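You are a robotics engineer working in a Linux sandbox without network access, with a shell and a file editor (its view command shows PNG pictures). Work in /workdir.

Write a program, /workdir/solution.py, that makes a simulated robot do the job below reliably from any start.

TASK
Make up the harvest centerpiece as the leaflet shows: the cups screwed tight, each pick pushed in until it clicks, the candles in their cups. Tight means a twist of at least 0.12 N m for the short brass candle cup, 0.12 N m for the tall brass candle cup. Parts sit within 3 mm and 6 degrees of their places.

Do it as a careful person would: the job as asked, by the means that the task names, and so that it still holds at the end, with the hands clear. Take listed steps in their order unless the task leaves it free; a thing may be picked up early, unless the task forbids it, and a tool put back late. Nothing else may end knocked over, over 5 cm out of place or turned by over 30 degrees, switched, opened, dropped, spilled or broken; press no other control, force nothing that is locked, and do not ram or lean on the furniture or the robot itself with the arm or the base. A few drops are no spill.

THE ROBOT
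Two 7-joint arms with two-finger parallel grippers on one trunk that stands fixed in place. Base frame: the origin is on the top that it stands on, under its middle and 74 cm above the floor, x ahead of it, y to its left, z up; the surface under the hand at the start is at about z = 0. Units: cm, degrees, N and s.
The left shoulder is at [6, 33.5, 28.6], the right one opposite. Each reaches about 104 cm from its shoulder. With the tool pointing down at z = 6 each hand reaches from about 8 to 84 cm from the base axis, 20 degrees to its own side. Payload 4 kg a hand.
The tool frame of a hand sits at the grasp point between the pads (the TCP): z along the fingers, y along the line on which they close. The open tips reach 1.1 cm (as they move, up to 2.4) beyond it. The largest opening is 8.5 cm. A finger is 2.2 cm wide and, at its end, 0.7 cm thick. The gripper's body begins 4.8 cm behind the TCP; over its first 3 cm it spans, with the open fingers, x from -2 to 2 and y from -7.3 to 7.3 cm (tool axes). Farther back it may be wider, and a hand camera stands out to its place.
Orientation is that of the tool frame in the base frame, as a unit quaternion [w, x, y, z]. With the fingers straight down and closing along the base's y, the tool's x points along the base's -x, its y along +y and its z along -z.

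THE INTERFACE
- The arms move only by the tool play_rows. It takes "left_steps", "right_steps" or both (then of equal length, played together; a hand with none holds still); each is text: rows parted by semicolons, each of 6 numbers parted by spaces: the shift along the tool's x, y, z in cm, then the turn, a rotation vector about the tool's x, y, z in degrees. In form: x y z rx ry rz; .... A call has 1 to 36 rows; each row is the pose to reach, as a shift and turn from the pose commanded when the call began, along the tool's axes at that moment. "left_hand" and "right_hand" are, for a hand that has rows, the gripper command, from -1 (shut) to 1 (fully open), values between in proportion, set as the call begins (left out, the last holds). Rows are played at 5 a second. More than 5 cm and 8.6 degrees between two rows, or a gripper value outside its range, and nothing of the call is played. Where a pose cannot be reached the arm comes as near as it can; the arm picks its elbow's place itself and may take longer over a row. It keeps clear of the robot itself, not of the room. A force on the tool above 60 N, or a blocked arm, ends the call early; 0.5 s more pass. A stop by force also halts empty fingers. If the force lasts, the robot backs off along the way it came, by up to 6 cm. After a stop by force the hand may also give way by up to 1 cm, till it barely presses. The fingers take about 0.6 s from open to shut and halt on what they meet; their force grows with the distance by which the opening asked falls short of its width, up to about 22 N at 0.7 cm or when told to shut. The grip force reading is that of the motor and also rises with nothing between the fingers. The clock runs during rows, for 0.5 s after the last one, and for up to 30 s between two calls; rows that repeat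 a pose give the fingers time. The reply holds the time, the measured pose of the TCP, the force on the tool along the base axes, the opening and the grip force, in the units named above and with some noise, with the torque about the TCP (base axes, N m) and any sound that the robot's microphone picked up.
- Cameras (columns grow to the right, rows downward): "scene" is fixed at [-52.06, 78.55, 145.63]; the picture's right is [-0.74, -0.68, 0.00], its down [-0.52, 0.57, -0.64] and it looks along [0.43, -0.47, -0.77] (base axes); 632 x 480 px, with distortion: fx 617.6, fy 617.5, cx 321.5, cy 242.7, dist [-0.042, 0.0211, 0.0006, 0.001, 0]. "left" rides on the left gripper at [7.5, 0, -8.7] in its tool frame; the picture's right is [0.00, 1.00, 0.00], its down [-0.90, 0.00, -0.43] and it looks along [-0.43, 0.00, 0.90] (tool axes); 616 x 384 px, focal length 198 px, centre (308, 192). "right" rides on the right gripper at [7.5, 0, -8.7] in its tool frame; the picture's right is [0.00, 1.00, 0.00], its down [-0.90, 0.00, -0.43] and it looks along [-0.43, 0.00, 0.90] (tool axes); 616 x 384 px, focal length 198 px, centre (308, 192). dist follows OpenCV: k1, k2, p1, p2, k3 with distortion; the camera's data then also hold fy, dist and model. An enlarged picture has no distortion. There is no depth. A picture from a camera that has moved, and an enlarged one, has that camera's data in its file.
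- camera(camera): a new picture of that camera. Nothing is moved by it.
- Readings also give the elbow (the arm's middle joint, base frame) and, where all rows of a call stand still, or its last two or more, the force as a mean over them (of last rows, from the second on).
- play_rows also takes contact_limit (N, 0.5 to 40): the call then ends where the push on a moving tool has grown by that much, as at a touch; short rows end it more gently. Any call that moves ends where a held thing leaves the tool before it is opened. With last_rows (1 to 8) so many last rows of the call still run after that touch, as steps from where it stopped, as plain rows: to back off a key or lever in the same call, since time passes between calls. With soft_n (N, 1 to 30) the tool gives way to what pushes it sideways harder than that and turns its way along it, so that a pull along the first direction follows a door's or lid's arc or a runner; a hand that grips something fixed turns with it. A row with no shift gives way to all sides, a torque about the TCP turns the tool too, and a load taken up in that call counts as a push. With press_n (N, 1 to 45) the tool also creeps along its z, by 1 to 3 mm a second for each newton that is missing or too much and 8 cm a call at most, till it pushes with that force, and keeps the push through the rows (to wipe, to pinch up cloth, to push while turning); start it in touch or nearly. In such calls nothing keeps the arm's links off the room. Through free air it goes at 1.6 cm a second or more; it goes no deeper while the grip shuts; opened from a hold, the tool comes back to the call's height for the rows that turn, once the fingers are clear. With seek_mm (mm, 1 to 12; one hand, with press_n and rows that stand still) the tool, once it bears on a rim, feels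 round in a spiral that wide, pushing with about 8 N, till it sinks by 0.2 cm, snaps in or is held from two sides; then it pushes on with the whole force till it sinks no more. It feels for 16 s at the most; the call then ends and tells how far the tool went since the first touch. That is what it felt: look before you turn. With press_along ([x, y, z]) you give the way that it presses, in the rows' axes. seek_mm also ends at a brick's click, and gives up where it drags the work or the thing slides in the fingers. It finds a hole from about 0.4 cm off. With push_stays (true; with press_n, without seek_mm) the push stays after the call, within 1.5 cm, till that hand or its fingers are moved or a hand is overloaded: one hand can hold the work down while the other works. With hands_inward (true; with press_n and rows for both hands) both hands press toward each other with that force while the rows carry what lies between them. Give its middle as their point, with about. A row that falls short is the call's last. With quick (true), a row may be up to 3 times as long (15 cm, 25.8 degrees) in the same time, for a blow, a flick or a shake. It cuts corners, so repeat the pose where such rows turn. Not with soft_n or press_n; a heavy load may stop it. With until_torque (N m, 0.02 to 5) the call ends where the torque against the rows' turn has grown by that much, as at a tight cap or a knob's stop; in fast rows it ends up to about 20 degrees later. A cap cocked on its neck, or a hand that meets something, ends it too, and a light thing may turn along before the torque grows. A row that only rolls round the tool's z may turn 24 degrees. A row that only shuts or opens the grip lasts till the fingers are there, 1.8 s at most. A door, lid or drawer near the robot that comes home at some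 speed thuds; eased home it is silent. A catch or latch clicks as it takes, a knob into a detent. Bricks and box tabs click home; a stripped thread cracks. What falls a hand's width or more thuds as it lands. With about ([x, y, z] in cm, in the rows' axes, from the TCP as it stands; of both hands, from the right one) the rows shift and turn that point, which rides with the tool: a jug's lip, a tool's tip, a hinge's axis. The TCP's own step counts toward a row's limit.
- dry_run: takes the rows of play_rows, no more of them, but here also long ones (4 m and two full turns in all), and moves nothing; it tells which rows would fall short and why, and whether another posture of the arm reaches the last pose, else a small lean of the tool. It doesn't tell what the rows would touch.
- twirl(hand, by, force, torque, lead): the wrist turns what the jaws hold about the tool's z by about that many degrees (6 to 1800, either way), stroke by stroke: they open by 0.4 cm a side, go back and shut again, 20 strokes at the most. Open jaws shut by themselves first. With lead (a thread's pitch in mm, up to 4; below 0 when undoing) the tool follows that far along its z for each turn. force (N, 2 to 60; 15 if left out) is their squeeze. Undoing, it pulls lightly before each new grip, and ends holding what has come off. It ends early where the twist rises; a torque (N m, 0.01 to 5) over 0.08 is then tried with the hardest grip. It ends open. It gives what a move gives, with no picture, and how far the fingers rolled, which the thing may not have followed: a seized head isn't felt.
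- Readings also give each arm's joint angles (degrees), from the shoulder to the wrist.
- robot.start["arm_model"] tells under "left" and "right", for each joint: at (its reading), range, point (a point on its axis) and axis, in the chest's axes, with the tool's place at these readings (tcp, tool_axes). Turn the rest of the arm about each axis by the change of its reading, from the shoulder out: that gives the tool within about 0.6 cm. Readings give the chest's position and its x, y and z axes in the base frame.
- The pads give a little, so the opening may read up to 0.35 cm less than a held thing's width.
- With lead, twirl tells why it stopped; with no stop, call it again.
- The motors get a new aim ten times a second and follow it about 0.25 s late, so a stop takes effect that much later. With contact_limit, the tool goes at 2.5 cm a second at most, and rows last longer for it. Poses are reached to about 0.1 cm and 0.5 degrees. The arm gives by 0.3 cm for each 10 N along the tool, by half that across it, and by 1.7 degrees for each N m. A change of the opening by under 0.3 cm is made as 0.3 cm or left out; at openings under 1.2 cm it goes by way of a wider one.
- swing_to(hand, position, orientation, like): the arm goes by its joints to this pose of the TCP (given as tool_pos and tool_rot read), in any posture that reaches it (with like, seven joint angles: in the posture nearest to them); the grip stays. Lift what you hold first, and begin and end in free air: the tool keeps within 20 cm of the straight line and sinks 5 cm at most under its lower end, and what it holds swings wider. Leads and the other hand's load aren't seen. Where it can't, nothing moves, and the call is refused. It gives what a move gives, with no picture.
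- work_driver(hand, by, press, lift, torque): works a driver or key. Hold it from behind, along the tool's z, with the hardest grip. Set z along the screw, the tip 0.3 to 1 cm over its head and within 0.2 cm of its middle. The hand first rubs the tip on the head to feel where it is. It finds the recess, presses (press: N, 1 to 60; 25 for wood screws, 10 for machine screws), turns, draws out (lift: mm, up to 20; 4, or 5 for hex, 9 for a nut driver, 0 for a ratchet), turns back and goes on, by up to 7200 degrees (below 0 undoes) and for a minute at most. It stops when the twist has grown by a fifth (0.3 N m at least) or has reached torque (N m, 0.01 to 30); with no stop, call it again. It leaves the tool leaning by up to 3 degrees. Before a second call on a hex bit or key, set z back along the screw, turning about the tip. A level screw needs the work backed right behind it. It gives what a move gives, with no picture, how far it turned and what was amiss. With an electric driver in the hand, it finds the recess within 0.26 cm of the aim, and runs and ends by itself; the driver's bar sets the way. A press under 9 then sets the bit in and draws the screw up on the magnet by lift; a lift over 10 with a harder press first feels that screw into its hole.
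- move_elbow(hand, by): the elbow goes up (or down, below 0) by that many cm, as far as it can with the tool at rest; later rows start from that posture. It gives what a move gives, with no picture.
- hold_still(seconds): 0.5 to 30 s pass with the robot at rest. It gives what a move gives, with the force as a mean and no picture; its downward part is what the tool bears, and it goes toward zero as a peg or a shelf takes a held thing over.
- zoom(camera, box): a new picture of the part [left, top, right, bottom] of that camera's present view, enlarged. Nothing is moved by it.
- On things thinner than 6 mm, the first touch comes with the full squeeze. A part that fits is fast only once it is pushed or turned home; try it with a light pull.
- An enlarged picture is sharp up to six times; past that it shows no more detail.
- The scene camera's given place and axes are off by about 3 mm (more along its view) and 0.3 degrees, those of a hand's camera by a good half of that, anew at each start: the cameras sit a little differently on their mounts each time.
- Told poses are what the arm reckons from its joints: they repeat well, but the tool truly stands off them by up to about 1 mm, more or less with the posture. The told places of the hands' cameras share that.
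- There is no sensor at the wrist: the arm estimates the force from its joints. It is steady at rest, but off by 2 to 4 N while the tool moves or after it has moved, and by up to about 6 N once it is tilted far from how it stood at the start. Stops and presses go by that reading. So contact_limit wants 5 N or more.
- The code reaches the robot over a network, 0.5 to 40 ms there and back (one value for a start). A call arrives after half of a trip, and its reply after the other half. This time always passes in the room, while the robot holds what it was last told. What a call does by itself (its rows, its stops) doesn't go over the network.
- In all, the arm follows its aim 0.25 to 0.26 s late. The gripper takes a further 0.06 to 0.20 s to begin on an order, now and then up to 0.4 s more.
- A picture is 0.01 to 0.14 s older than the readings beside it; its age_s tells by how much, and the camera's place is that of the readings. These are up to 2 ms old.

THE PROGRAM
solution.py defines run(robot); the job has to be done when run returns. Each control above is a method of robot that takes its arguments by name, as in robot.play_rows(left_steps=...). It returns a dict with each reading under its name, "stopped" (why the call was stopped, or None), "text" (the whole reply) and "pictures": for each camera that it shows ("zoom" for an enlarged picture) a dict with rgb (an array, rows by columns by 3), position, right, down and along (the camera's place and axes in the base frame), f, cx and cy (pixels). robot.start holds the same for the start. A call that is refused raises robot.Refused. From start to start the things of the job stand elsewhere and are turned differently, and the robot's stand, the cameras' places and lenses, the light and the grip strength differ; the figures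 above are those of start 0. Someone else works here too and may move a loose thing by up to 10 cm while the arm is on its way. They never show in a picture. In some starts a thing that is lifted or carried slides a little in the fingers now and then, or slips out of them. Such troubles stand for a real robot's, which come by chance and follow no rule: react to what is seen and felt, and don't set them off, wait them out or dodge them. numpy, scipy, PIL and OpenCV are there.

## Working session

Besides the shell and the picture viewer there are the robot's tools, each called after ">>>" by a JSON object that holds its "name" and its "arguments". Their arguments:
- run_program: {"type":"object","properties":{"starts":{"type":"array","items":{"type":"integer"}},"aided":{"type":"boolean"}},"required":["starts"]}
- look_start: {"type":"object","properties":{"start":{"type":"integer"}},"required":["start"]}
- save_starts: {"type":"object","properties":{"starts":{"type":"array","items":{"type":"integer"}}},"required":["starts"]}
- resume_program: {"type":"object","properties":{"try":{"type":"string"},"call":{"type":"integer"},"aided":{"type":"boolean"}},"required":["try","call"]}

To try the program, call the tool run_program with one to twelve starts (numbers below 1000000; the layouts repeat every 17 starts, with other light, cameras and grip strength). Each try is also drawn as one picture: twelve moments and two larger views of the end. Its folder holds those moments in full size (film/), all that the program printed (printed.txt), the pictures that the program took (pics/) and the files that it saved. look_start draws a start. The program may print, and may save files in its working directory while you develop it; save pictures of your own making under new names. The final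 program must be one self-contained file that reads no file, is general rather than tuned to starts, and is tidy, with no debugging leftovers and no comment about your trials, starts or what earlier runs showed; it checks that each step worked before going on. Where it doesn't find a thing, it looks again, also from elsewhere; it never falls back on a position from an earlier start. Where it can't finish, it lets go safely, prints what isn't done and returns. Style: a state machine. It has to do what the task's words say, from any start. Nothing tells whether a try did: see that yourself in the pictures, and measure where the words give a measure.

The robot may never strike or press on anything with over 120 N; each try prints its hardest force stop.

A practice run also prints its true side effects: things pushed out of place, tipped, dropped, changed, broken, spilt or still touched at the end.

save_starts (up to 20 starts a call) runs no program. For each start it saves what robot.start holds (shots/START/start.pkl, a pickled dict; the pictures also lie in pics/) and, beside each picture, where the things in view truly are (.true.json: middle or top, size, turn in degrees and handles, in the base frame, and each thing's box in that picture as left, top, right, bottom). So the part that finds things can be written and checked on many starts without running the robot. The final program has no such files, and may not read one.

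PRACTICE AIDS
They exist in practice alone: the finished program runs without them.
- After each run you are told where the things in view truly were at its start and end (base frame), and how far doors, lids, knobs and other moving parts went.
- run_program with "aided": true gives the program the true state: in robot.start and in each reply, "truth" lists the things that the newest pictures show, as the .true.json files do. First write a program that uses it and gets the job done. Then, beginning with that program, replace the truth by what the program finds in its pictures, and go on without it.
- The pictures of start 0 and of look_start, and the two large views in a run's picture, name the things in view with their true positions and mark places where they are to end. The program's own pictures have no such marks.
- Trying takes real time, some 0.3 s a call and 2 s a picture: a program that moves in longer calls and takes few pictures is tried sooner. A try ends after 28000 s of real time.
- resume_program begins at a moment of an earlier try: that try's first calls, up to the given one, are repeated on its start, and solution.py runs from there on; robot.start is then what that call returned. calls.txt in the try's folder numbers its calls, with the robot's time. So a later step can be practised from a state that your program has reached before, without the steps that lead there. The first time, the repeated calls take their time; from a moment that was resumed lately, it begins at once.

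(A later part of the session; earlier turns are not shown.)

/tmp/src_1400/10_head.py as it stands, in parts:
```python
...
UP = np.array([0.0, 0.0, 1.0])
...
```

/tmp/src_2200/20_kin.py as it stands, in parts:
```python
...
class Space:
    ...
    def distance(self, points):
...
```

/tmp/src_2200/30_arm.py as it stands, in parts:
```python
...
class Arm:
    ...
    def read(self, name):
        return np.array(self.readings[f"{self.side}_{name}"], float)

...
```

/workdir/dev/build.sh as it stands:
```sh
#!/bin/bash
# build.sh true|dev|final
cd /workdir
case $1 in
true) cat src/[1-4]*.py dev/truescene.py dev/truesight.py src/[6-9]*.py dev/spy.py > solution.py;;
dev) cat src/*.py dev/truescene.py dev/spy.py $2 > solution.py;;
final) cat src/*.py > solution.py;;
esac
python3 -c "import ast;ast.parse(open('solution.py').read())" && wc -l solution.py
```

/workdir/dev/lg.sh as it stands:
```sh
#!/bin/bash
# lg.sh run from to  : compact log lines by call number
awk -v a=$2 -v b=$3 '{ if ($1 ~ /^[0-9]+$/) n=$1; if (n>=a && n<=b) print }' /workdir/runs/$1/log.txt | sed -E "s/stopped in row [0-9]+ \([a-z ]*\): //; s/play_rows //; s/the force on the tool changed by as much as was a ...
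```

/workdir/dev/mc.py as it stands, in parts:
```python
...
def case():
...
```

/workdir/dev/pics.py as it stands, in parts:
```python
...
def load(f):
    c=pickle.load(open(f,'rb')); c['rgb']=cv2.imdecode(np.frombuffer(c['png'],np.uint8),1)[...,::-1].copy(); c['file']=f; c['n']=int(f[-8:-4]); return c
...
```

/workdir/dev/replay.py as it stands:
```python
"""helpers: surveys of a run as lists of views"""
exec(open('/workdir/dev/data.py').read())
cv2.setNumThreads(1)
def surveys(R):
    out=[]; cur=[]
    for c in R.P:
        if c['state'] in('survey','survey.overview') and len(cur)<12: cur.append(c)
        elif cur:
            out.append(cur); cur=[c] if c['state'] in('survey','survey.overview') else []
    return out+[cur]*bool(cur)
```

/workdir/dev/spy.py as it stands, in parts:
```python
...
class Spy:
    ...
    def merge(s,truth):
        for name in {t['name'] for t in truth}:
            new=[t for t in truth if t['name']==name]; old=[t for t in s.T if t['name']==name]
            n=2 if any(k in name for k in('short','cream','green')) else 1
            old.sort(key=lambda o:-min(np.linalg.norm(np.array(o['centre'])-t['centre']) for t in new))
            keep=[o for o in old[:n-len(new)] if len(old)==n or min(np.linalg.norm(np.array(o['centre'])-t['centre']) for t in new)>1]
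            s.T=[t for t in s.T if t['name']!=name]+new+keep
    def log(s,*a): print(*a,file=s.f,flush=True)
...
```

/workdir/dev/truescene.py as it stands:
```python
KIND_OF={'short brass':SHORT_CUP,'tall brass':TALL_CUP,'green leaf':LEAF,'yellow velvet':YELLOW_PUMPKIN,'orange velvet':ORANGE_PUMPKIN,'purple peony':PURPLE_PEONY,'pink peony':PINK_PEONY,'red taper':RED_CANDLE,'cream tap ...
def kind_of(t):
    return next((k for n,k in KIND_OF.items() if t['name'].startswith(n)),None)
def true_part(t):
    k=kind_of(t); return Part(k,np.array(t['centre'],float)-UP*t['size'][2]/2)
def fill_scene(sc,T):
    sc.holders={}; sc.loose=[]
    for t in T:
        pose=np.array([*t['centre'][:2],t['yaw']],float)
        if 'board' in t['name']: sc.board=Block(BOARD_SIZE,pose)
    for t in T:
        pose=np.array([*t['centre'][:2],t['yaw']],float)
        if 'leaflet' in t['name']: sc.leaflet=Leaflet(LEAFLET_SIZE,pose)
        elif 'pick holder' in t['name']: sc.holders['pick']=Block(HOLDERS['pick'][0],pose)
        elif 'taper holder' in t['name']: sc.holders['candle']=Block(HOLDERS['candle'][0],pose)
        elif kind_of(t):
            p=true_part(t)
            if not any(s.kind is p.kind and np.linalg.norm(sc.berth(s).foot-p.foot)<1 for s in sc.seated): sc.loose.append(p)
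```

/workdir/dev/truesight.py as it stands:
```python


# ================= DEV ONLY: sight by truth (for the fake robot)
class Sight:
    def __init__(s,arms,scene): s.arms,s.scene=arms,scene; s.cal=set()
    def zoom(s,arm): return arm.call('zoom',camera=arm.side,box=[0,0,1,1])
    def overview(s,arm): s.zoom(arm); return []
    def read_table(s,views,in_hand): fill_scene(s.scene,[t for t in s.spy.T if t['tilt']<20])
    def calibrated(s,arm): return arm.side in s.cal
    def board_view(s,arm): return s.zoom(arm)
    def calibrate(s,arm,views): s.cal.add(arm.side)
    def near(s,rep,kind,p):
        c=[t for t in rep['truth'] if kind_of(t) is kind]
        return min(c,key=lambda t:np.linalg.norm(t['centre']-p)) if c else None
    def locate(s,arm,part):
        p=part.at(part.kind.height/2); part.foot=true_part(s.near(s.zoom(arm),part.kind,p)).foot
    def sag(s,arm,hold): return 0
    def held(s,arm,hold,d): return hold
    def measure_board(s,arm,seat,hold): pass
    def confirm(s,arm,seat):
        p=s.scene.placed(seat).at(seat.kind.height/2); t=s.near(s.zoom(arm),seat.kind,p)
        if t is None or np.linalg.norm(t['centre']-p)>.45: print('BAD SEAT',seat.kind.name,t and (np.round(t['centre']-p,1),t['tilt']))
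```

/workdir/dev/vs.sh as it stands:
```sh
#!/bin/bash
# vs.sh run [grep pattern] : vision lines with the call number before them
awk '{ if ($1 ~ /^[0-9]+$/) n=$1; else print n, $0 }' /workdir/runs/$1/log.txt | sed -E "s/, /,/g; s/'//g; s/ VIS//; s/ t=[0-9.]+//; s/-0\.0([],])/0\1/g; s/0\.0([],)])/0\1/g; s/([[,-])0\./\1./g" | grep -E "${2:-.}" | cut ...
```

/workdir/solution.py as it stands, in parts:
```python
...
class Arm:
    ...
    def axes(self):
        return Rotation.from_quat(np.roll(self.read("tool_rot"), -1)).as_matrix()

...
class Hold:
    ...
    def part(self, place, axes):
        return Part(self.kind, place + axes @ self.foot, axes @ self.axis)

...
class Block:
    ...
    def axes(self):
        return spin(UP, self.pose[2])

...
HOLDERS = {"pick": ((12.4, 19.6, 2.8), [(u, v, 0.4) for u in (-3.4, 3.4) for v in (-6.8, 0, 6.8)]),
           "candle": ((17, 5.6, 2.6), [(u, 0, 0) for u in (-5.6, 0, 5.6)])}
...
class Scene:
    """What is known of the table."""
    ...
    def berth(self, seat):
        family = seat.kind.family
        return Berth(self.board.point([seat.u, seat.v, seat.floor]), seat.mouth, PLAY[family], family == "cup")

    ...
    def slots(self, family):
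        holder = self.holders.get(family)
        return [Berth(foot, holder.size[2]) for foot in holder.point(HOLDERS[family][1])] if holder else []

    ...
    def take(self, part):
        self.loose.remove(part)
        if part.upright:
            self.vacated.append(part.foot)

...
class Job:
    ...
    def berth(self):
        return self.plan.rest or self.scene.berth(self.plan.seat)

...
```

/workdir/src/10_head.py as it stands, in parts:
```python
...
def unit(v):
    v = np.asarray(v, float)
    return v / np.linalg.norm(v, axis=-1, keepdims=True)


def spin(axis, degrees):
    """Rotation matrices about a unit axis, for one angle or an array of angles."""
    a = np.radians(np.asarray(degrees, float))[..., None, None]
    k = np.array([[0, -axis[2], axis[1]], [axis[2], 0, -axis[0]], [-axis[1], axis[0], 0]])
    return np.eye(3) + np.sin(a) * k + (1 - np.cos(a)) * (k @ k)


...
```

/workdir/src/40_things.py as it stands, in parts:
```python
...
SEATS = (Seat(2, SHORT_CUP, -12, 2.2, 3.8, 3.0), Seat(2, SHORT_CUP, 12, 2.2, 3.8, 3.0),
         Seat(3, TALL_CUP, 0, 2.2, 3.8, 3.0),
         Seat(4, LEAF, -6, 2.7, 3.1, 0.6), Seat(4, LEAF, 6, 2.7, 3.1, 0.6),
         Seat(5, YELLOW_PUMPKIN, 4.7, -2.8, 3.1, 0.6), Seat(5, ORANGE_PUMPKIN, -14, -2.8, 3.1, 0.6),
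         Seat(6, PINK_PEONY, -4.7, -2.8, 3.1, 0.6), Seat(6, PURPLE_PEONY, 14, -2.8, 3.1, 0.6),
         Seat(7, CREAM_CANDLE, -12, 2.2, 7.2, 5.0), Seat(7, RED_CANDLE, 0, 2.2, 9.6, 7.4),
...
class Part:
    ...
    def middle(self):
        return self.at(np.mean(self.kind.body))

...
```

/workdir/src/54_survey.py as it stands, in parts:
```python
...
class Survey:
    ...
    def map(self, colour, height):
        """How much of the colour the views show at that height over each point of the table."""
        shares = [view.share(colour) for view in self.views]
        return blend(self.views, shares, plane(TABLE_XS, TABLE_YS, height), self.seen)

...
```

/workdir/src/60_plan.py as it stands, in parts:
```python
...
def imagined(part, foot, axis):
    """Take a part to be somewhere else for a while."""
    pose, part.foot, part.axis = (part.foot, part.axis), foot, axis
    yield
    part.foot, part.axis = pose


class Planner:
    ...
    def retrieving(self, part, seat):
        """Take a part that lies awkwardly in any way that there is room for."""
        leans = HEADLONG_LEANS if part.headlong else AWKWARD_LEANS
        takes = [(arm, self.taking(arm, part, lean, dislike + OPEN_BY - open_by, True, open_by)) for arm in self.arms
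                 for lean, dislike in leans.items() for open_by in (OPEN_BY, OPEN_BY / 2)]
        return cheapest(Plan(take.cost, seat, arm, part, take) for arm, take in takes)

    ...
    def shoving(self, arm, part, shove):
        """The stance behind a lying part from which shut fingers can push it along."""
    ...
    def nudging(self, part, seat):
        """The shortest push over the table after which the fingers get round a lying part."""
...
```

```bash
cd /workdir; cat > /tmp/stuck.py <<'EOF'
import sys; a2=sys.argv[1:]; sys.argv=[sys.argv[0],'lying',a2[0],'0']
exec(open('/workdir/dev/mc.py').read().split('for i in range(int(args[2]))')[0])
keep=[]
for i in range(int(a2[1])):
    n,pl,sc,p,seat,gap=case(); seats=[s for s in SEATS if s.kind is seat.kind and s not in sc.seated]
    if gap>3 or np.isfinite(pl.retrieving(p,seat).cost) or np.isfinite(pl.nudging(p,seat).cost): continue
    balls,space=p.balls(),sc.space(p); out=[]
    for length in (5,9,14,20):
        row=''
        for way in spin(UP,np.arange(0,360,45))@unit(p.axis*[1,1,0]):
            gaps=space.distance(balls[:,:3]+np.linspace(0,length,21)[:,None,None]*way)-balls[:,3]
            if gaps.min()<min(gaps[0].min(),0)-.4 or (p.middle+length*way)[0]<0: row+='.'; continue
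            with imagined(p,p.foot+length*way,p.axis): on=np.isfinite(pl.retrieving(p,seat).cost)
            sh=any(np.isfinite(pl.shoving(a,p,(length+1)*way).cost) for a in pl.arms)
            row+='B' if on and sh else 'o' if on else 's' if sh else '-'
        out.append(row)
    print(n,p.kind.name,p.middle.round().tolist(),p.axis.round(1).tolist(),'gap %.1f'%gap,out,flush=True)
EOF
(HEAD=1 OMP_NUM_THREADS=1 timeout 400 python3 /tmp/stuck.py 1 60 > /tmp/a.txt 2>&1 &
OMP_NUM_THREADS=1 timeout 400 python3 /tmp/stuck.py 2 100 > /tmp/b.txt 2>&1; wait); cat /tmp/a.txt /tmp/b.txt
```

```text
4 pink peony [16.0, 39.0, 2.0] [0.0, 0.0, -1.0] gap 0.6 ['-.-o...-', '..oo....', '..oo....', '..o.....']
13 orange pumpkin [2.0, 41.0, 2.0] [-0.1, -0.8, -0.6] gap 0.8 ['sssso...', '--s.o...', '--..o...', '.-..o...']
7 orange pumpkin [16.0, 44.0, 2.0] [-0.1, -0.8, -0.6] gap 0.1 ['-....-o-', '-....o--', '-....oo-', 'o....o..']
13 pink peony [12.0, 26.0, 2.0] [-0.0, -0.0, -1.0] gap 1.3 ['o-...s-o', 'o-...---', 'o-...--.', '.o......']
11 orange pumpkin [7.0, 45.0, 2.0] [-0.3, -0.7, -0.6] gap 1.1 ['--s...o-', '---.....', '--......', '.-......']
3 pink peony [12.0, 42.0, 2.0] [0.0, -0.0, -1.0] gap 0.3 ['-..ooo-s', '...ooo-o', '...o..--', '...o..o.']
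3 orange pumpkin [14.0, 30.0, 2.0] [0.2, 0.8, -0.6] gap 0.5 ['o-s...oo', 'o--...oo', '.--...o.', '.o....o.']
14 orange pumpkin [17.0, 37.0, 2.0] [0.2, -0.8, -0.6] gap 0.1 ['....o--s', '.....--s', '.....--o', '.....o.o']
2 purple peony [14.0, 37.0, 2.0] [-0.0, 0.0, -1.0] gap 0.2 ['o-ss...o', 'o---...-', 'oo--....', 'o..-....']
3 yellow pumpkin [14.0, 30.0, 2.0] [0.4, 0.7, -0.6] gap 0.1 ['o-ss...o', 'o---...o', '.--o....', '.o......']
14 leaf pick [32.0, 39.0, 2.0] [0.9, -0.5, 0.0] gap 0.3 ['....o...', '....-...', '........', '........']
3 yellow pumpkin [5.0, 6.0, 2.0] [0.7, -0.6, 0.3] gap 0.7 ['...oo...', '...o....', '...o....', '...-....']
1 yellow pumpkin [32.0, 14.0, 2.0] [-0.3, -0.9, 0.3] gap 1.0 ['soo-s...', 'so..s...', 'so......', '.o......']
11 leaf pick [12.0, 45.0, 2.0] [-1.0, 0.0, 0.0] gap 1.1 ['s-..-...', '--......', '.-......', '........']
0 cream candle [49.0, -19.0, 1.0] [-0.4, -0.9, 0.0] gap 2.1 ['--...-..', '-o...-..', 'o.......', 'o.......']
4 leaf pick [13.0, 39.0, 2.0] [-0.8, -0.6, 0.0] gap 0.7 ['-..-...-', '-......-', '-.......', '........']
11 orange pumpkin [14.0, 40.0, 2.0] [-0.3, -0.9, 0.3] gap 0.8 ['-.....-s', '-.....--', '-.....o-', 'o.......']
15 leaf pick [24.0, 40.0, 2.0] [0.9, 0.4, 0.0] gap 1.2 ['o..ss...', '-..s....', '-..s....', '...s....']
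11 orange pumpkin [15.0, 41.0, 2.0] [-0.1, -0.9, 0.3] gap 0.3 ['-.....-s', '-.....--', '-.....o-', '-.......']
13 purple peony [15.0, 43.0, 2.0] [-0.9, -0.3, 0.3] gap 0.3 ['--......', '--......', '--......', '.-......']
```

```bash
cd /workdir; sed -e 's/^keep=\[\]/import inspect,textwrap\nsrc=open("\/workdir\/src\/60_plan.py").read(); a=src.index("    def shoving"); b=src.index("    def nudging"); f=textwrap.dedent(src[a:b]).replace("HEADINGS[::3], lean) for lean in (0, 20, -20, 40, -40)","HEADINGS[::2], lean) for lean in (0, 20, -20, 35, -35, 50, -50, 62, -62)"); exec(f); old=Planner.shoving; new=shoving/' -e 's/^    balls,space=p.balls(),sc.space(p); out=\[\]/    Planner.shoving=new; ok=np.isfinite(pl.nudging(p,seat).cost); Planner.shoving=old; print(n,p.kind.name,p.middle.round().tolist(),ok,flush=True); continue/' /tmp/stuck.py > /tmp/stuck2.py
(HEAD=1 OMP_NUM_THREADS=1 timeout 400 python3 /tmp/stuck2.py 1 60 > /tmp/a.txt 2>&1 &
OMP_NUM_THREADS=1 timeout 400 python3 /tmp/stuck2.py 2 100 > /tmp/b.txt 2>&1; wait); cat /tmp/a.txt /tmp/b.txt
```

```text
4 pink peony [16.0, 39.0, 2.0] True
13 orange pumpkin [2.0, 41.0, 2.0] False
7 orange pumpkin [16.0, 44.0, 2.0] False
13 pink peony [12.0, 26.0, 2.0] False
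11 orange pumpkin [7.0, 45.0, 2.0] False
3 pink peony [12.0, 42.0, 2.0] False
3 orange pumpkin [14.0, 30.0, 2.0] False
14 orange pumpkin [17.0, 37.0, 2.0] False
2 purple peony [14.0, 37.0, 2.0] False
3 yellow pumpkin [14.0, 30.0, 2.0] False
14 leaf pick [32.0, 39.0, 2.0] False
3 yellow pumpkin [5.0, 6.0, 2.0] False
1 yellow pumpkin [32.0, 14.0, 2.0] False
11 leaf pick [12.0, 45.0, 2.0] False
0 cream candle [49.0, -19.0, 1.0] False
4 leaf pick [13.0, 39.0, 2.0] False
11 orange pumpkin [14.0, 40.0, 2.0] False
15 leaf pick [24.0, 40.0, 2.0] False
11 orange pumpkin [15.0, 41.0, 2.0] False
13 purple peony [15.0, 43.0, 2.0] False
```

```bash
cd /workdir; cat dev/spy.py; sed -n '458,463p' runs/023_start62/calls.txt | cut -c1-160; sed -n '517,522p' runs/023_start63/calls.txt | cut -c1-160; dev/lg.sh 023_start62 459 464 150;  dev/lg.sh 023_start63 518 522 150
```

```text
# ================= DEV ONLY: logging wrapper
import pickle,time,sys
class Spy:
    def __init__(s,robot):
        s.robot=robot; s.start=robot.start; s.Refused=robot.Refused; s.n=0; s.f=open('log.txt','w'); s.job=None
        s.last={}; s.T=[]; s.tag=''
        s.merge(robot.start.get('truth',[]))
    def merge(s,truth):
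        for name in {t['name'] for t in truth}:
            new=[t for t in truth if t['name']==name]; old=[t for t in s.T if t['name']==name]
            n=2 if any(k in name for k in('short','cream','green')) else 1
            old.sort(key=lambda o:-min(np.linalg.norm(np.array(o['centre'])-t['centre']) for t in new))
            keep=[o for o in old[:n-len(new)] if len(old)==n or min(np.linalg.norm(np.array(o['centre'])-t['centre']) for t in new)>1]
            s.T=[t for t in s.T if t['name']!=name]+new+keep
    def log(s,*a): print(*a,file=s.f,flush=True)
    def __getattr__(s,name):
        fn=getattr(s.robot,name)
        def call(**kw):
            st=[]; fr=sys._getframe(1)
            while fr:
                if type(fr.f_locals.get('self')).__name__ in('Job','Sight') and fr.f_code.co_name!='run': st.append(fr.f_code.co_name)
                fr=fr.f_back
            st='.'.join(st[::-1]); side=kw.get('hand') or kw.get('camera') or ('left' if 'left_steps' in kw else 'right')
            try: rep=fn(**kw)
            except s.Refused as e: s.log('REFUSED',st,name,side,e); raise
            s.n+=1; s.last.update({k:v for k,v in rep.items() if k.startswith(('left_','right_'))})
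            if 'truth' in rep: s.truth=rep['truth']; s.merge(rep['truth'])
            o={k:v for k,v in kw.items() if k in('contact_limit','press_n','seek_mm','by','left_hand','right_hand')}
            g=lambda k:np.round(s.last.get(f'{side}_{k}',0),2).tolist()
            if name in('zoom','camera'):
                c=dict(next(iter(rep['pictures'].values()))); c['png']=cv2.imencode('.png',c.pop('rgb')[...,::-1])[1].tobytes()
                j=s.job; h=j and j.hold; pl=j and j.plan
                c.update(truth=rep.get('truth'),all=list(s.T),side=side,state=st,box=kw.get('box'),readings=dict(s.start,pictures=None,**{k:v for k,v in s.last.items()}),
                         hold=h and (h.kind.name,h.foot,h.axis),seat=pl and pl.seat and SEATS.index(pl.seat),kind=pl and pl.part and pl.part.kind.name,
                         seated=j and [SEATS.index(x) for x in j.scene.seated])
                pickle.dump(c,open('p%04d.pkl'%s.n,'wb')); s.log(s.n,rep.get('time_s'),st,name,side,s.held(side)); return rep
            extra=' | '.join(l for l in rep['text'].split('\n') if l.startswith(('heard','stopped','fingers','strokes','the ')))
            s.log(s.n,rep.get('time_s'),st,name,side,o or '','p',g('tool_pos'),'w',g('width'),'F',g('contact_force'),'q',np.round(g('joint angles')).astype(int).tolist(),extra[:200],s.held(side))
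            return rep
        return call
    def held(s,side):
        j=s.job
        if not(j and j.hold and j.arm.side==side and s.T): return ''
        p=np.array(s.last[side+'_tool_pos']); R=Rotation.from_quat(np.roll(s.last[side+'_tool_rot'],-1)).as_matrix()
        c=[t for t in getattr(s,'truth',[]) if kind_of(t) is j.hold.kind]
        if not c: return 'HELD?'
        t=min(c,key=lambda t:np.linalg.norm(t['centre']-p)); mine=j.hold.part(p,R)
        return 'HELD d=%s tilt %s/%.0f'%(np.round(R.T@(t['centre']-mine.at(j.hold.kind.height/2)),2).tolist(),t['tilt'],angle_between(mine.axis,UP))
def nearest_truth(spy,kind,p):
    c=[t for t in spy.truth or [] if kind_of(t) is kind]
    return min(c,key=lambda t:np.linalg.norm(t['centre']-p)) if c else None
def spy_on_sight(spy,job):
    S=job.sight; r2=lambda v:np.round(v,2).tolist(); scores=[]
    if 'match' in globals():
        plain=match
        def logged(*a):
            m=plain(*a); scores.append(r2(m)); return m
        globals()['match']=logged
    def err(part,axes=np.eye(3)):
        p=part.at(part.kind.height/2); t=nearest_truth(spy,part.kind,p)
        return (r2(axes.T@(p-t['centre'])),t['tilt'],round(angle_between(part.axis,UP),1)) if t else (r2(p),r2(part.axis))
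    def board():
        b=job.scene.board; t=[t for t in spy.T if 'board' in t['name']]
        return r2(b.pose-[*t[0]['centre'][:2],t[0]['yaw']]) if t else r2(b.pose)
    def wrap(name,after):
        fn=getattr(S,name)
        def call(*a):
            scores.clear(); t0=time.process_time(); before=board() if name=='measure_board' else ''
            try: out=fn(*a)
            except Trouble as e: spy.log('VIS',name,'FAILED',e,scores[-3:]); raise
            spy.log('VIS',name,*after(out,*a),before,scores[-2:],'t=%.1f'%(time.process_time()-t0)); return out
        setattr(S,name,call)
    flat=lambda arm:np.column_stack([np.cross(arm.axes[:,1],UP),arm.axes[:,1],UP])
    wrap('locate',lambda out,arm,part:(part.kind.name,err(part,flat(arm))))
    wrap('held',lambda out,arm,hold,d:(hold.kind.name,err(out.part(arm.place,arm.axes),flat(arm)),'was',err(hold.part(arm.place,arm.axes),flat(arm)),'dfoot',r2(out.foot-hold.foot)))
    wrap('measure_board',lambda out,arm,seat,hold:(SEATS.index(seat),board(),'was'))
    wrap('calibrate',lambda out,arm,views:(arm.side,board()))
    wrap('confirm',lambda out,arm,seat:(seat.kind.name,err(job.scene.placed(seat))))
    wrap('read_table',lambda out,*a:(board(),len(job.scene.seated),[(p.kind.name,r2(p.at(p.kind.height/2)),*([] if p.upright else [r2(p.axis)])) for p in job.scene.loose]))
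    note=job.note
    def noted(t): spy.log('TROUBLE',t); note(t)
    job.note=noted
def run(robot):
    spy=Spy(robot); spy.truth=None; job=Job(spy); spy.job=job; job.sight.spy=spy; spy_on_sight(spy,job)
    if 'meddle' in globals(): meddle(spy,job)
    t0=time.process_time()
    try: job.run()
    finally: print('calls',spy.n,'cpu %.0f'%(time.process_time()-t0),'troubles',sum(job.troubles.values()))
458 1234.2 s play_rows
459 1237.3 s swing_to
460 1239.2 s play_rows
461 1241.8 s play_rows
462 1243.5 s play_rows
463 1245.0 s play_rows
517 1490.7 s play_rows
518 1493.8 s play_rows
519 1494.7 s play_rows
520 1496.2 s play_rows
521 1499.0 s swing_to
522 1501.8 s swing_to
459 1237.3  swing_to left  p [27.24,38.41,17.49] w 4.2 F [0.8,1.2,0.7] q [-25,20,2,118,-9,70,-12]  HELD d=[-0.12,-0.02,-0.14] tilt 1/1
460 1239.2  left {left_hand: 0.26} p [27.24,38.41,17.49] w 5.36 F [0.7,1.2,0.7] q [-25,20,2,118,-9,70,-12] heard: thud HELD d=[3.81,9.64,10.94] tilt 1
461 1241.8  left {left_hand: -1.0} p [27.24,38.41,17.49] w 0.0 F [0.7,1.2,0.8] q [-25,20,2,118,-9,70,-12]  HELD d=[3.75,9.71,10.97] tilt 180/1
TROUBLE MEDDLE: the thing left the tool
462 1243.5 recover left  p [27.25,38.4,22.57] w 0.0 F [0.3,-0.7,2.5] q [-25,15,2,113,-9,79,-13]  
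463 1245.0 survey left  p [27.23,38.42,29.55] w 0.0 F [1.2,-0.2,0.1] q [-24,10,2,105,-8,92,-15]  
464 1249.2 survey swing_to left  p [23.99,50.02,34.98] w 0.0 F [-0.1,0.7,-0.4] q [-40,-9,2,107,0,82,53]  
518 1493.8 nudge right {contact_limit: 8} p [18.22,41.68,3.97] w 0.0 F [-1.0,1.6,0.4] q [65,78,0,30,-42,73,97]  
519 1494.7 nudge right  p [17.76,41.5,4.05] w 0.0 F [0.3,2.2,1.6] q [66,77,-1,32,-42,72,98]  
TROUBLE the orange pumpkin had to be pushed into the open
520 1496.2 survey.park right  p [17.75,41.45,10.98] w 0.0 F [-0.1,0.3,1.3] q [66,72,-1,30,-40,77,93]  
521 1499.0 survey.park swing_to right  p [49.74,8.38,46.73] w 0.0 F [2.0,2.2,0.5] q [32,28,-1,46,-20,88,96]  
522 1501.8 survey.park swing_to right  p [35.06,-32.88,66.15] w 0.0 F [0.7,-0.4,0.0] q [3,-15,1,60,1,100,97]  
```

```bash
cd /workdir; cat > dev/resume.py <<'EOF'

# DEV: resume support.  RESUME=(run folder, picture call number before the moment)
def meddle(spy,job):
    d='/workdir/runs/'+RESUME[0]; c=pickle.load(open(d+'/p%04d.pkl'%RESUME[1],'rb'))
    sc=job.scene; sc.seated=[SEATS[i] for i in c['seated']]; true=Scene(); fill_scene(true,c['all']); sc.board,sc.leaflet,sc.holders=true.board,true.leaflet,true.holders
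    sc.vacated=[s.foot for f in HOLDERS for s in sc.slots(f) if not any(np.linalg.norm(p.foot-s.foot)<1 for p in true.loose)]
    sc.loose=[p for p in true.loose if not any(np.linalg.norm(sc.berth(s).foot-p.foot)<1 for s in sc.seated)]
    for arm,eye in job.sight.eyes.items():
        eye.error,eye.grey=pickle.load(open(d+'/cal.pkl','rb'))[arm.side]; eye.calibrated=True
    spy.merge(c['all']); plain=job.open_seats
    job.open_seats=lambda:[s for s in plain() if s.stage<=RESUME[2]]
    pl=job.planner; plain_choose=pl.choose
    def choose(seats):
        plan=plain_choose(seats)
        if plan.take is not None: spy.log('PLAN',plan.part.kind.name,plan.arm.side,'cost %.1f'%plan.cost,'z',plan.take.axes[:,2].round(2),'y',plan.take.axes[:,1].round(2),'open',plan.take.opening,'rest',plan.rest is not None,'shove',plan.shove)
        return plan
    pl.choose=choose
plain_run=run
def run(robot):
    c=pickle.load(open('/workdir/runs/%s/p%04d.pkl'%RESUME[:2],'rb'))
    class R:
        start=dict(c['readings']); start.update(robot.start); start['pictures']={k:dict(f=198.2,rgb=np.zeros((384,616,3))) for k in('left','right')}
        def __getattr__(s,n): return getattr(robot,n)
    plain_run(R())
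EOF
(cat dev/resume.py; echo "RESUME=('023_start62',484,6)") > /tmp/m.py; dev/build.sh dev /tmp/m.py; ls runs/023_start62/cal.pkl runs/023_start63/cal.pkl
```

```text
2075 solution.py
runs/023_start62/cal.pkl
runs/023_start63/cal.pkl
```

>>> {"name": "resume_program", "arguments": {"try": "023_start62", "call": 462, "aided": true}}

```text
start 62: the program ran to its end; ended at 2930 s after 1122 calls; force stops 0; side effects: none; picture: runs/024_start62/film.png
truly, at the start (base frame, cm): centerpiece board middle [22.0, 23.4, 1.9], turned -93.0 degrees; cream taper candle middle [30.8, -12.4, 7.4], turned -81.0 degrees; red taper candle middle [31.7, -17.9, 7.4], turned -81.0 degrees; cream taper candle middle [30.0, -6.8, 7.4], turned -81.0 degrees; short brass candle cup middle [19.9, -9.1, 2.1], turned -126.0 degrees; tall brass candle cup middle [5.8, -10.9, 3.3], turned -104.0 degrees; short brass candle cup middle [0.6, -10.0, 2.1], turned -83.0 degrees; orange velvet pumpkin pick middle [15.6, 50.2, 4.3], turned -106.0 degrees; pink peony pick middle [11.0, 58.7, 4.0], turned -106.0 degrees; yellow velvet pumpkin pick middle [17.5, 56.8, 4.3], turned -106.0 degrees; purple peony pick middle [9.1, 52.2, 4.0], turned -106.0 degrees; green leaf pick middle [24.1, 54.8, 5.2], turned -106.0 degrees; green leaf pick middle [22.1, 48.3, 5.2], turned -106.0 degrees; centerpiece leaflet middle [48.6, 10.3, 13.3], turned -87.0 degrees; taper holder middle [30.8, -12.4, 1.3], turned -81.0 degrees; pick holder middle [16.6, 53.5, 1.4], turned -106.0 degrees
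truly, at the end (base frame, cm): centerpiece board middle [22.1, 23.5, 1.9], turned -93.0 degrees; cream taper candle middle [30.8, -12.4, 7.4], turned -81.0 degrees; red taper candle middle [31.7, -17.9, 7.4], turned -81.0 degrees; cream taper candle middle [30.0, -6.8, 7.4], turned -81.0 degrees; short brass candle cup middle [23.7, 11.4, 5.1], turned -75.0 degrees; tall brass candle cup middle [24.3, 23.3, 6.3], turned -165.0 degrees; short brass candle cup middle [25.0, 35.3, 5.1], turned 57.0 degrees; orange velvet pumpkin pick middle [20.1, 37.6, 4.5], turned -66.0 degrees; pink peony pick middle [19.6, 28.3, 4.2], turned 158.0 degrees; yellow velvet pumpkin pick middle [19.1, 18.9, 4.5], turned -131.0 degrees; purple peony pick middle [12.1, -9.9, 1.5], turned -119.0 degrees; green leaf pick middle [24.5, 17.3, 5.4], turned 145.0 degrees; green leaf pick middle [25.2, 29.3, 5.4], turned -108.0 degrees
the purple peony needs a new grip
the purple peony was put down on the table
the purple peony does not go in
the purple peony is not seen in its seat
the purple peony needs a new grip
the purple peony was put down on the table
the purple peony does not go in
the purple peony does not go in
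the purple peony does not go in
the purple peony needs a new grip
the purple peony does not go in
the purple peony was put down on the table
not done: purple peony, cream candle, red candle, cream candle
calls 1122 cpu 209 troubles 12
```

```bash
cd /workdir; cp /tmp/final_021.py solution.py; dev/vs.sh 024_start62 . 230 | head -70
```

```text
22 read_table [0,0,0] 7 [(pink peony,[10.99,58.68,4.0]),(red candle,[31.65,-17.84,7.4]),(cream candle,[30.03,-6.74,7.4]),(cream candle,[30.87,-12.14,7.4]),(purple peony,[32.49,29.83,3.84],[-.02,.06,-1.0])]  [[.38,.02],[.34,.08]]
22 PLAN purple peony left cost 6.7 z [-.17 -.77 -.62] y [ 0.98 -.19 -.03] open 5.2 rest False shove None
28 locate purple peony ([-.09,-.07,-.09],180,177.9)  [[.51,.49]]
37 held purple peony ([.11,.08,-.03],179,177.5) was ([-.04,.08,-.13],179,178.0) dfoot [-.18,0,.08]  []
37 TROUBLE the purple peony needs a new grip
44 TROUBLE the purple peony was put down on the table
69 read_table [0,0,0] 7 [(pink peony,[11.05,58.68,4.0]),(red candle,[31.67,-17.91,7.4]),(cream candle,[29.95,-6.71,7.4]),(cream candle,[30.82,-12.27,7.4]),(purple peony,[18.02,-9.86,2.18],[.87,.49,.09])]  [[.35,.15],[.34,.14]]
69 PLAN purple peony left cost 6.3 z [-.35 -.2  -.91] y [-.49  0.87  0.  ] open 6.2 rest False shove None
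76 locate purple peony ([-.27,-.04,-.06],88,83.1)  [[.56,.62]]
82 held purple peony ([-.26,-.04,-.34],88,83.3) was ([-.24,-.04,.02],88,83.0) dfoot [-.1,0,.32]  []
87 held purple peony ([.3,.07,-.24],4,.1) was ([.25,.07,-.25],4,.1) dfoot [-.03,0,.04]  []
88 measure_board 8 [-.24,-.25,-.35] was [0,0,0] [[.49,.28]]
232 TROUBLE the purple peony does not go in
234 held purple peony ([.52,.07,-.21],9,.3) was ([.55,.07,-.33],9,.2) dfoot [-.07,0,-.1]  []
238 held purple peony ([.35,.02,-.35],9,.4) was ([.51,.02,-.25],9,.3) dfoot [.18,0,-.13]  []
239 measure_board 8 [-.25,-.28,-.3] was [-.24,-.25,-.35] [[.48,.28]]
346 confirm FAILED the purple peony is not seen in its seat [[.29,0]]
346 TROUBLE the purple peony is not seen in its seat
371 read_table [-.25,-.28,-.3] 7 [(pink peony,[11.04,58.66,4.0]),(red candle,[31.51,-17.88,7.4]),(cream candle,[30.02,-6.71,7.4]),(cream candle,[30.76,-12.08,7.4]),(purple peony,[19.72,14.47,8.21],[.01,-.01,-1.0])]  [[.4,.2],[.41,
371 PLAN pink peony left cost 6.2 z [ 0.   -.57 -.82] y [1. 0. 0.] open 6.2 rest False shove None
378 locate pink peony ([-.24,.04,0],0,0)  [[.66,.57]]
384 held pink peony ([-.21,.04,-.21],0,.1) was ([-.21,.04,.02],0,.1) dfoot [.13,0,.19]  []
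388 held pink peony ([-.19,-.02,-.23],0,.1) was ([-.19,-.02,-.25],0,.1) dfoot [-.01,0,-.01]  []
389 measure_board 7 [.06,.01,.1] was [-.25,-.28,-.3] [[.5,.41]]
413 confirm pink peony ([0,.04,0],0,0)  [[.61,.66]]
413 PLAN purple peony left cost 5.9 z [-.29  0.59 -.75] y [-.9  -.44  0.  ] open 5.2 rest False shove None
422 locate purple peony ([-.22,-.06,1.39],155,179.4)  [[.46,.28]]
428 held purple peony ([-.21,-.33,.36],154,179.4) was ([-.2,-.34,1.35],154,179.4) dfoot [.67,.01,.73]  []
428 TROUBLE the purple peony needs a new grip
434 TROUBLE the purple peony was put down on the table
458 read_table [.06,.01,.1] 8 [(red candle,[31.6,-17.85,7.4]),(cream candle,[29.92,-6.67,7.4]),(cream candle,[30.81,-12.38,7.4]),(purple peony,[17.37,-11.42,1.43],[.66,.65,.37])]  [[.3,.11],[.3,.04]]
458 PLAN purple peony left cost 4.3 z [-.28 -.28 -.92] y [-.7   0.71  0.  ] open 6.2 rest False shove None
464 locate purple peony ([-.09,.01,-.11],68,66.9)  [[.57,.5]]
470 held purple peony ([-.14,-.05,-.97],68,66.9) was ([-.14,-.05,-.15],68,66.9) dfoot [-.3,-.01,.76]  []
475 held purple peony ([.68,0,-.49],1,.6) was ([.72,0,-.44],1,.2) dfoot [.08,0,-.01]  []
476 measure_board 8 [-.38,-.19,.47] was [.06,.01,.1] [[.5,.32]]
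624 TROUBLE the purple peony does not go in
626 held purple peony ([.93,.01,-.42],2,.3) was ([.92,.01,-.62],2,.2) dfoot [-.15,0,-.13]  []
630 held purple peony ([.74,-.02,-.49],2,1.0) was ([.92,-.02,-.46],2,.2) dfoot [.19,0,-.15]  []
631 measure_board 8 [-.38,-.17,.59] was [-.38,-.19,.47] [[.5,.31]]
783 TROUBLE the purple peony does not go in
785 held purple peony ([.8,.01,-.38],5,.5) was ([.86,.01,-.51],5,.3) dfoot [-.05,0,-.15]  []
789 held purple peony ([.77,.03,-.34],4,.7) was ([.78,.03,-.34],4,.3) dfoot [-.01,0,.01]  []
790 measure_board 8 [-.39,-.17,.77] was [-.38,-.17,.59] [[.49,.31]]
933 TROUBLE the purple peony does not go in
935 held purple peony ([.95,-.04,-.27],8,.4) was ([.95,-.04,-.43],8,.1) dfoot [-.12,0,-.1]  []
935 TROUBLE the purple peony needs a new grip
940 held purple peony ([.79,0,-.41],9,.8) was ([.91,0,-.32],9,.3) dfoot [.18,0,-.05]  []
1087 TROUBLE the purple peony does not go in
1096 TROUBLE the purple peony was put down on the table
1120 read_table [-.39,-.17,.77] 8 [(red candle,[31.55,-17.9,7.4]),(cream candle,[29.94,-6.74,7.4]),(cream candle,[30.77,-12.06,7.4]),(purple peony,[11.96,-9.99,1.31],[.91,.03,.41])]  [[.41,.19],[.4,.2]]
```

```bash
cd /workdir; dev/lg.sh 024_start62 86 150 200 | grep -v "contact_limit: 10" | sed -E 's/ q \[[^]]*\]//; s/enter\.//; s/ left//' | head -60; cat dev/evalslide.py
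```

```text
86 1455.5 carry.reach {contact_limit: 15} p [18.43,8.86,10.77] w 4.2 F [0.3,1.8,-4.1]  HELD d=[-0.1,-0.07,-0.34] tilt 4/0
87 None aim.measure_hold.held.view_of zoom HELD d=[-0.1,-0.07,-0.34] tilt 4/0
VIS held purple peony ([0.3,0.07,-0.24],4,0.1) was ([0.25,0.07,-0.25],4,0.1) dfoot [-0.03,0.0,0.04]  [] t=0.6
88 None aim.measure_board zoom HELD d=[-0.06,-0.07,-0.38] tilt 4/0
VIS measure_board 8 [-0.24,-0.25,-0.35] was [0.0,0.0,0.0] [[0.49,0.28]] t=0.3
90 1459.4 tap {contact_limit: 7} p [18.11,8.6,8.37] w 4.2 F [-0.6,1.8,-0.6] TOUCH HELD d=[-0.05,-0.09,-0.41] tilt 4/0
91 1461.3 tap.press {press_n: 9} p [18.11,8.58,8.37] w 4.2 F [-1.0,2.0,9.6]  HELD d=[-0.05,-0.09,-0.4] tilt 4/0
92 None sag.view_of zoom HELD d=[-0.05,-0.09,-0.4] tilt 4/0
93 1462.6 enter  p [18.11,8.57,8.68] w 4.2 F [-1.3,1.1,-1.8]  HELD d=[-0.05,-0.09,-0.38] tilt 4/0
95 1465.4 tap {contact_limit: 7} p [18.07,8.34,8.36] w 4.2 F [0.8,1.1,-1.0] TOUCH HELD d=[-0.07,-0.03,-0.38] tilt 4/0
96 1467.3 tap.press {press_n: 9} p [18.07,8.33,8.36] w 4.2 F [0.5,1.2,6.9]  HELD d=[-0.07,-0.03,-0.38] tilt 4/0
97 None sag.view_of zoom HELD d=[-0.07,-0.03,-0.38] tilt 4/0
98 1468.8 enter  p [18.06,8.34,8.76] w 4.2 F [-0.2,1.0,-3.1]  HELD d=[-0.07,-0.04,-0.38] tilt 4/0
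102 1473.5 tap {contact_limit: 7} p [18.11,8.82,8.37] w 4.2 F [-0.8,1.0,-1.9] TOUCH HELD d=[-0.04,-0.09,-0.43] tilt 5/0
103 1475.4 tap.press {press_n: 9} p [18.1,8.81,8.37] w 4.2 F [-1.2,1.2,8.5]  HELD d=[-0.04,-0.1,-0.43] tilt 4/0
104 None sag.view_of zoom HELD d=[-0.04,-0.1,-0.43] tilt 4/0
105 1477.0 enter  p [18.12,8.83,8.65] w 4.2 F [-0.7,1.7,-2.0]  HELD d=[-0.05,-0.09,-0.45] tilt 5/0
107 1479.8 tap {contact_limit: 7} p [17.85,8.62,8.35] w 4.2 F [0.6,2.3,-1.6] TOUCH HELD d=[-0.06,-0.06,-0.44] tilt 5/0
108 1481.7 tap.press {press_n: 9} p [17.84,8.58,8.35] w 4.2 F [0.1,2.9,8.5]  HELD d=[-0.07,-0.07,-0.41] tilt 5/0
109 None sag.view_of zoom HELD d=[-0.07,-0.07,-0.41] tilt 5/0
110 1483.2 enter  p [17.8,8.61,8.65] w 4.2 F [1.3,1.8,-3.5]  HELD d=[-0.06,-0.11,-0.43] tilt 5/0
112 1486.0 tap {contact_limit: 7} p [18.38,8.59,8.36] w 4.2 F [0.7,0.3,-0.7] TOUCH HELD d=[-0.06,-0.03,-0.42] tilt 5/0
113 1487.9 tap.press {press_n: 9} p [18.37,8.55,8.35] w 4.2 F [1.8,1.3,8.8]  HELD d=[-0.08,-0.03,-0.39] tilt 5/0
114 None sag.view_of zoom HELD d=[-0.08,-0.03,-0.39] tilt 5/0
115 1489.4 enter  p [18.37,8.57,8.65] w 4.2 F [1.5,1.5,-3.0]  HELD d=[-0.07,-0.04,-0.41] tilt 5/0
119 1494.1 tap {contact_limit: 7} p [18.36,8.77,8.34] w 4.2 F [-0.6,4.1,-1.4] TOUCH HELD d=[-0.08,-0.05,-0.41] tilt 5/0
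120 1496.0 tap.press {press_n: 9} p [18.36,8.75,8.34] w 4.2 F [-1.0,4.2,9.0]  HELD d=[-0.08,-0.04,-0.4] tilt 5/0
121 None sag.view_of zoom HELD d=[-0.08,-0.04,-0.4] tilt 5/0
122 1497.5 enter  p [18.32,8.77,8.66] w 4.2 F [0.6,2.0,-2.6]  HELD d=[-0.07,-0.09,-0.39] tilt 5/0
124 1500.3 tap {contact_limit: 7} p [17.84,8.88,8.34] w 4.2 F [-0.7,0.8,-3.1] TOUCH HELD d=[-0.08,-0.07,-0.42] tilt 5/0
125 1502.2 tap.press {press_n: 9} p [17.84,8.87,8.34] w 4.2 F [-1.1,0.6,9.8]  HELD d=[-0.07,-0.06,-0.41] tilt 5/0
126 None sag.view_of zoom HELD d=[-0.07,-0.06,-0.41] tilt 5/0
127 1503.7 enter  p [17.85,8.91,8.55] w 4.2 F [-0.7,2.1,-0.9]  HELD d=[-0.05,-0.06,-0.44] tilt 5/0
129 1506.5 tap {contact_limit: 7} p [17.76,8.3,8.36] w 4.2 F [0.8,2.0,-2.1] TOUCH HELD d=[-0.05,-0.05,-0.43] tilt 5/0
130 1508.4 tap.press {press_n: 9} p [17.75,8.28,8.35] w 4.2 F [0.4,2.1,8.7]  HELD d=[-0.06,-0.06,-0.42] tilt 5/0
131 None sag.view_of zoom HELD d=[-0.06,-0.06,-0.42] tilt 5/0
132 1509.8 enter  p [17.76,8.29,8.64] w 4.2 F [0.4,1.9,-2.4]  HELD d=[-0.07,-0.05,-0.43] tilt 5/0
134 1512.7 tap {contact_limit: 7} p [18.41,8.26,8.34] w 4.2 F [0.0,2.0,-2.1] TOUCH HELD d=[-0.08,0.01,-0.41] tilt 5/0
135 1514.6 tap.press {press_n: 9} p [18.4,8.28,8.34] w 4.2 F [-0.2,3.5,8.9]  HELD d=[-0.08,0.0,-0.42] tilt 5/0
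136 None sag.view_of zoom HELD d=[-0.08,0.0,-0.42] tilt 5/0
137 1516.1 enter  p [18.4,8.3,8.65] w 4.2 F [-1.6,1.8,-2.9]  HELD d=[-0.06,-0.0,-0.43] tilt 6/0
139 1518.9 tap {contact_limit: 7} p [18.25,8.98,8.34] w 4.2 F [-0.8,3.1,0.1] TOUCH HELD d=[-0.07,-0.05,-0.42] tilt 5/0
140 1520.8 tap.press {press_n: 9} p [18.24,8.96,8.34] w 4.2 F [-0.3,1.9,9.2]  HELD d=[-0.08,-0.06,-0.41] tilt 5/0
141 None sag.view_of zoom HELD d=[-0.08,-0.06,-0.41] tilt 5/0
142 1522.2 enter  p [18.16,9.05,8.64] w 4.2 F [0.1,2.0,-2.6]  HELD d=[-0.04,-0.06,-0.48] tilt 5/0
146 1527.0 tap {contact_limit: 7} p [18.0,8.1,8.33] w 4.2 F [-0.2,2.6,-1.5] TOUCH HELD d=[-0.07,-0.01,-0.45] tilt 5/0
147 1528.9 tap.press {press_n: 9} p [18.0,8.09,8.32] w 4.2 F [-0.6,2.6,9.4]  HELD d=[-0.08,-0.0,-0.45] tilt 5/1
148 None sag.view_of zoom HELD d=[-0.08,-0.0,-0.45] tilt 5/1
149 1530.4 enter  p [17.98,8.07,8.7] w 4.2 F [-0.2,1.4,-1.8]  HELD d=[-0.11,-0.02,-0.44] tilt 5/0
"""evalslide.py run... : score curves of held parts over slides, saved to /tmp/slide_<run>.pkl"""
exec(open('/workdir/dev/replay.py').read())
SL=np.arange(-3,3.01,0.2)
for name in sys.argv[1:]:
    R=get_run(name); out=[]
    for c in R.P:
        if not c['state'].endswith('held.view_of') or not c['hold']: continue
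        v=R.view(c); k=KINDS[c['hold'][0]]; mine=Hold(k,*c['hold'][1:]).part(*v.tool); t=truth_of(v,k,v.tool[0])
        if t is None or t['tilt']>4 or not mine.upright: continue
        dz=t['centre'][2]-mine.at(k.height/2)[2]; p=Part(k,mine.foot+dz*UP,mine.axis); rows=[]
        for s in SL:
            q=Part(k,p.foot-s*UP,p.axis); E=part_edges([v],q,Space()); cat=lambda f:np.concatenate([f(e) for e in E],axis=-1) if E else np.zeros(0)
            rows.append(dict(ev=cat(lambda e:np.array(e.evidence(e.points,0.1))).reshape(2,-1),L=cat(lambda e:e.lengths),h=cat(lambda e:(e.points-q.foot)@q.axis),
                 m=cat(lambda e:np.abs(((v.project(e.points-.1*UP)-v.project(e.points))*e.across).sum(1))/.1/v.scale(e.points))))
        out.append((name,c.get('n'),k.name,dz,rows))
    pickle.dump(out,open(f'/tmp/slide_{name}.pkl','wb')); print(name,len(out),flush=True); R.P=None
```

```bash
cd /workdir; cat > /tmp/v24.py <<'EOF'
import pickle,cv2,numpy as np,glob,os,sys
ims=[]
for n in map(int,sys.argv[2:]):
    c=pickle.load(open(f'/workdir/runs/{sys.argv[1]}/p{n:04d}.pkl','rb'))
    ims.append(cv2.resize(cv2.imdecode(np.frombuffer(c['png'],np.uint8),1),(493,307)))
cv2.imwrite('/tmp/v.png',np.vstack([np.hstack(ims[:3]),np.hstack(ims[3:])]))
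EOF
python3 /tmp/v24.py 024_start62 82 87 88 470 475 476
```

```text
(no output)
```

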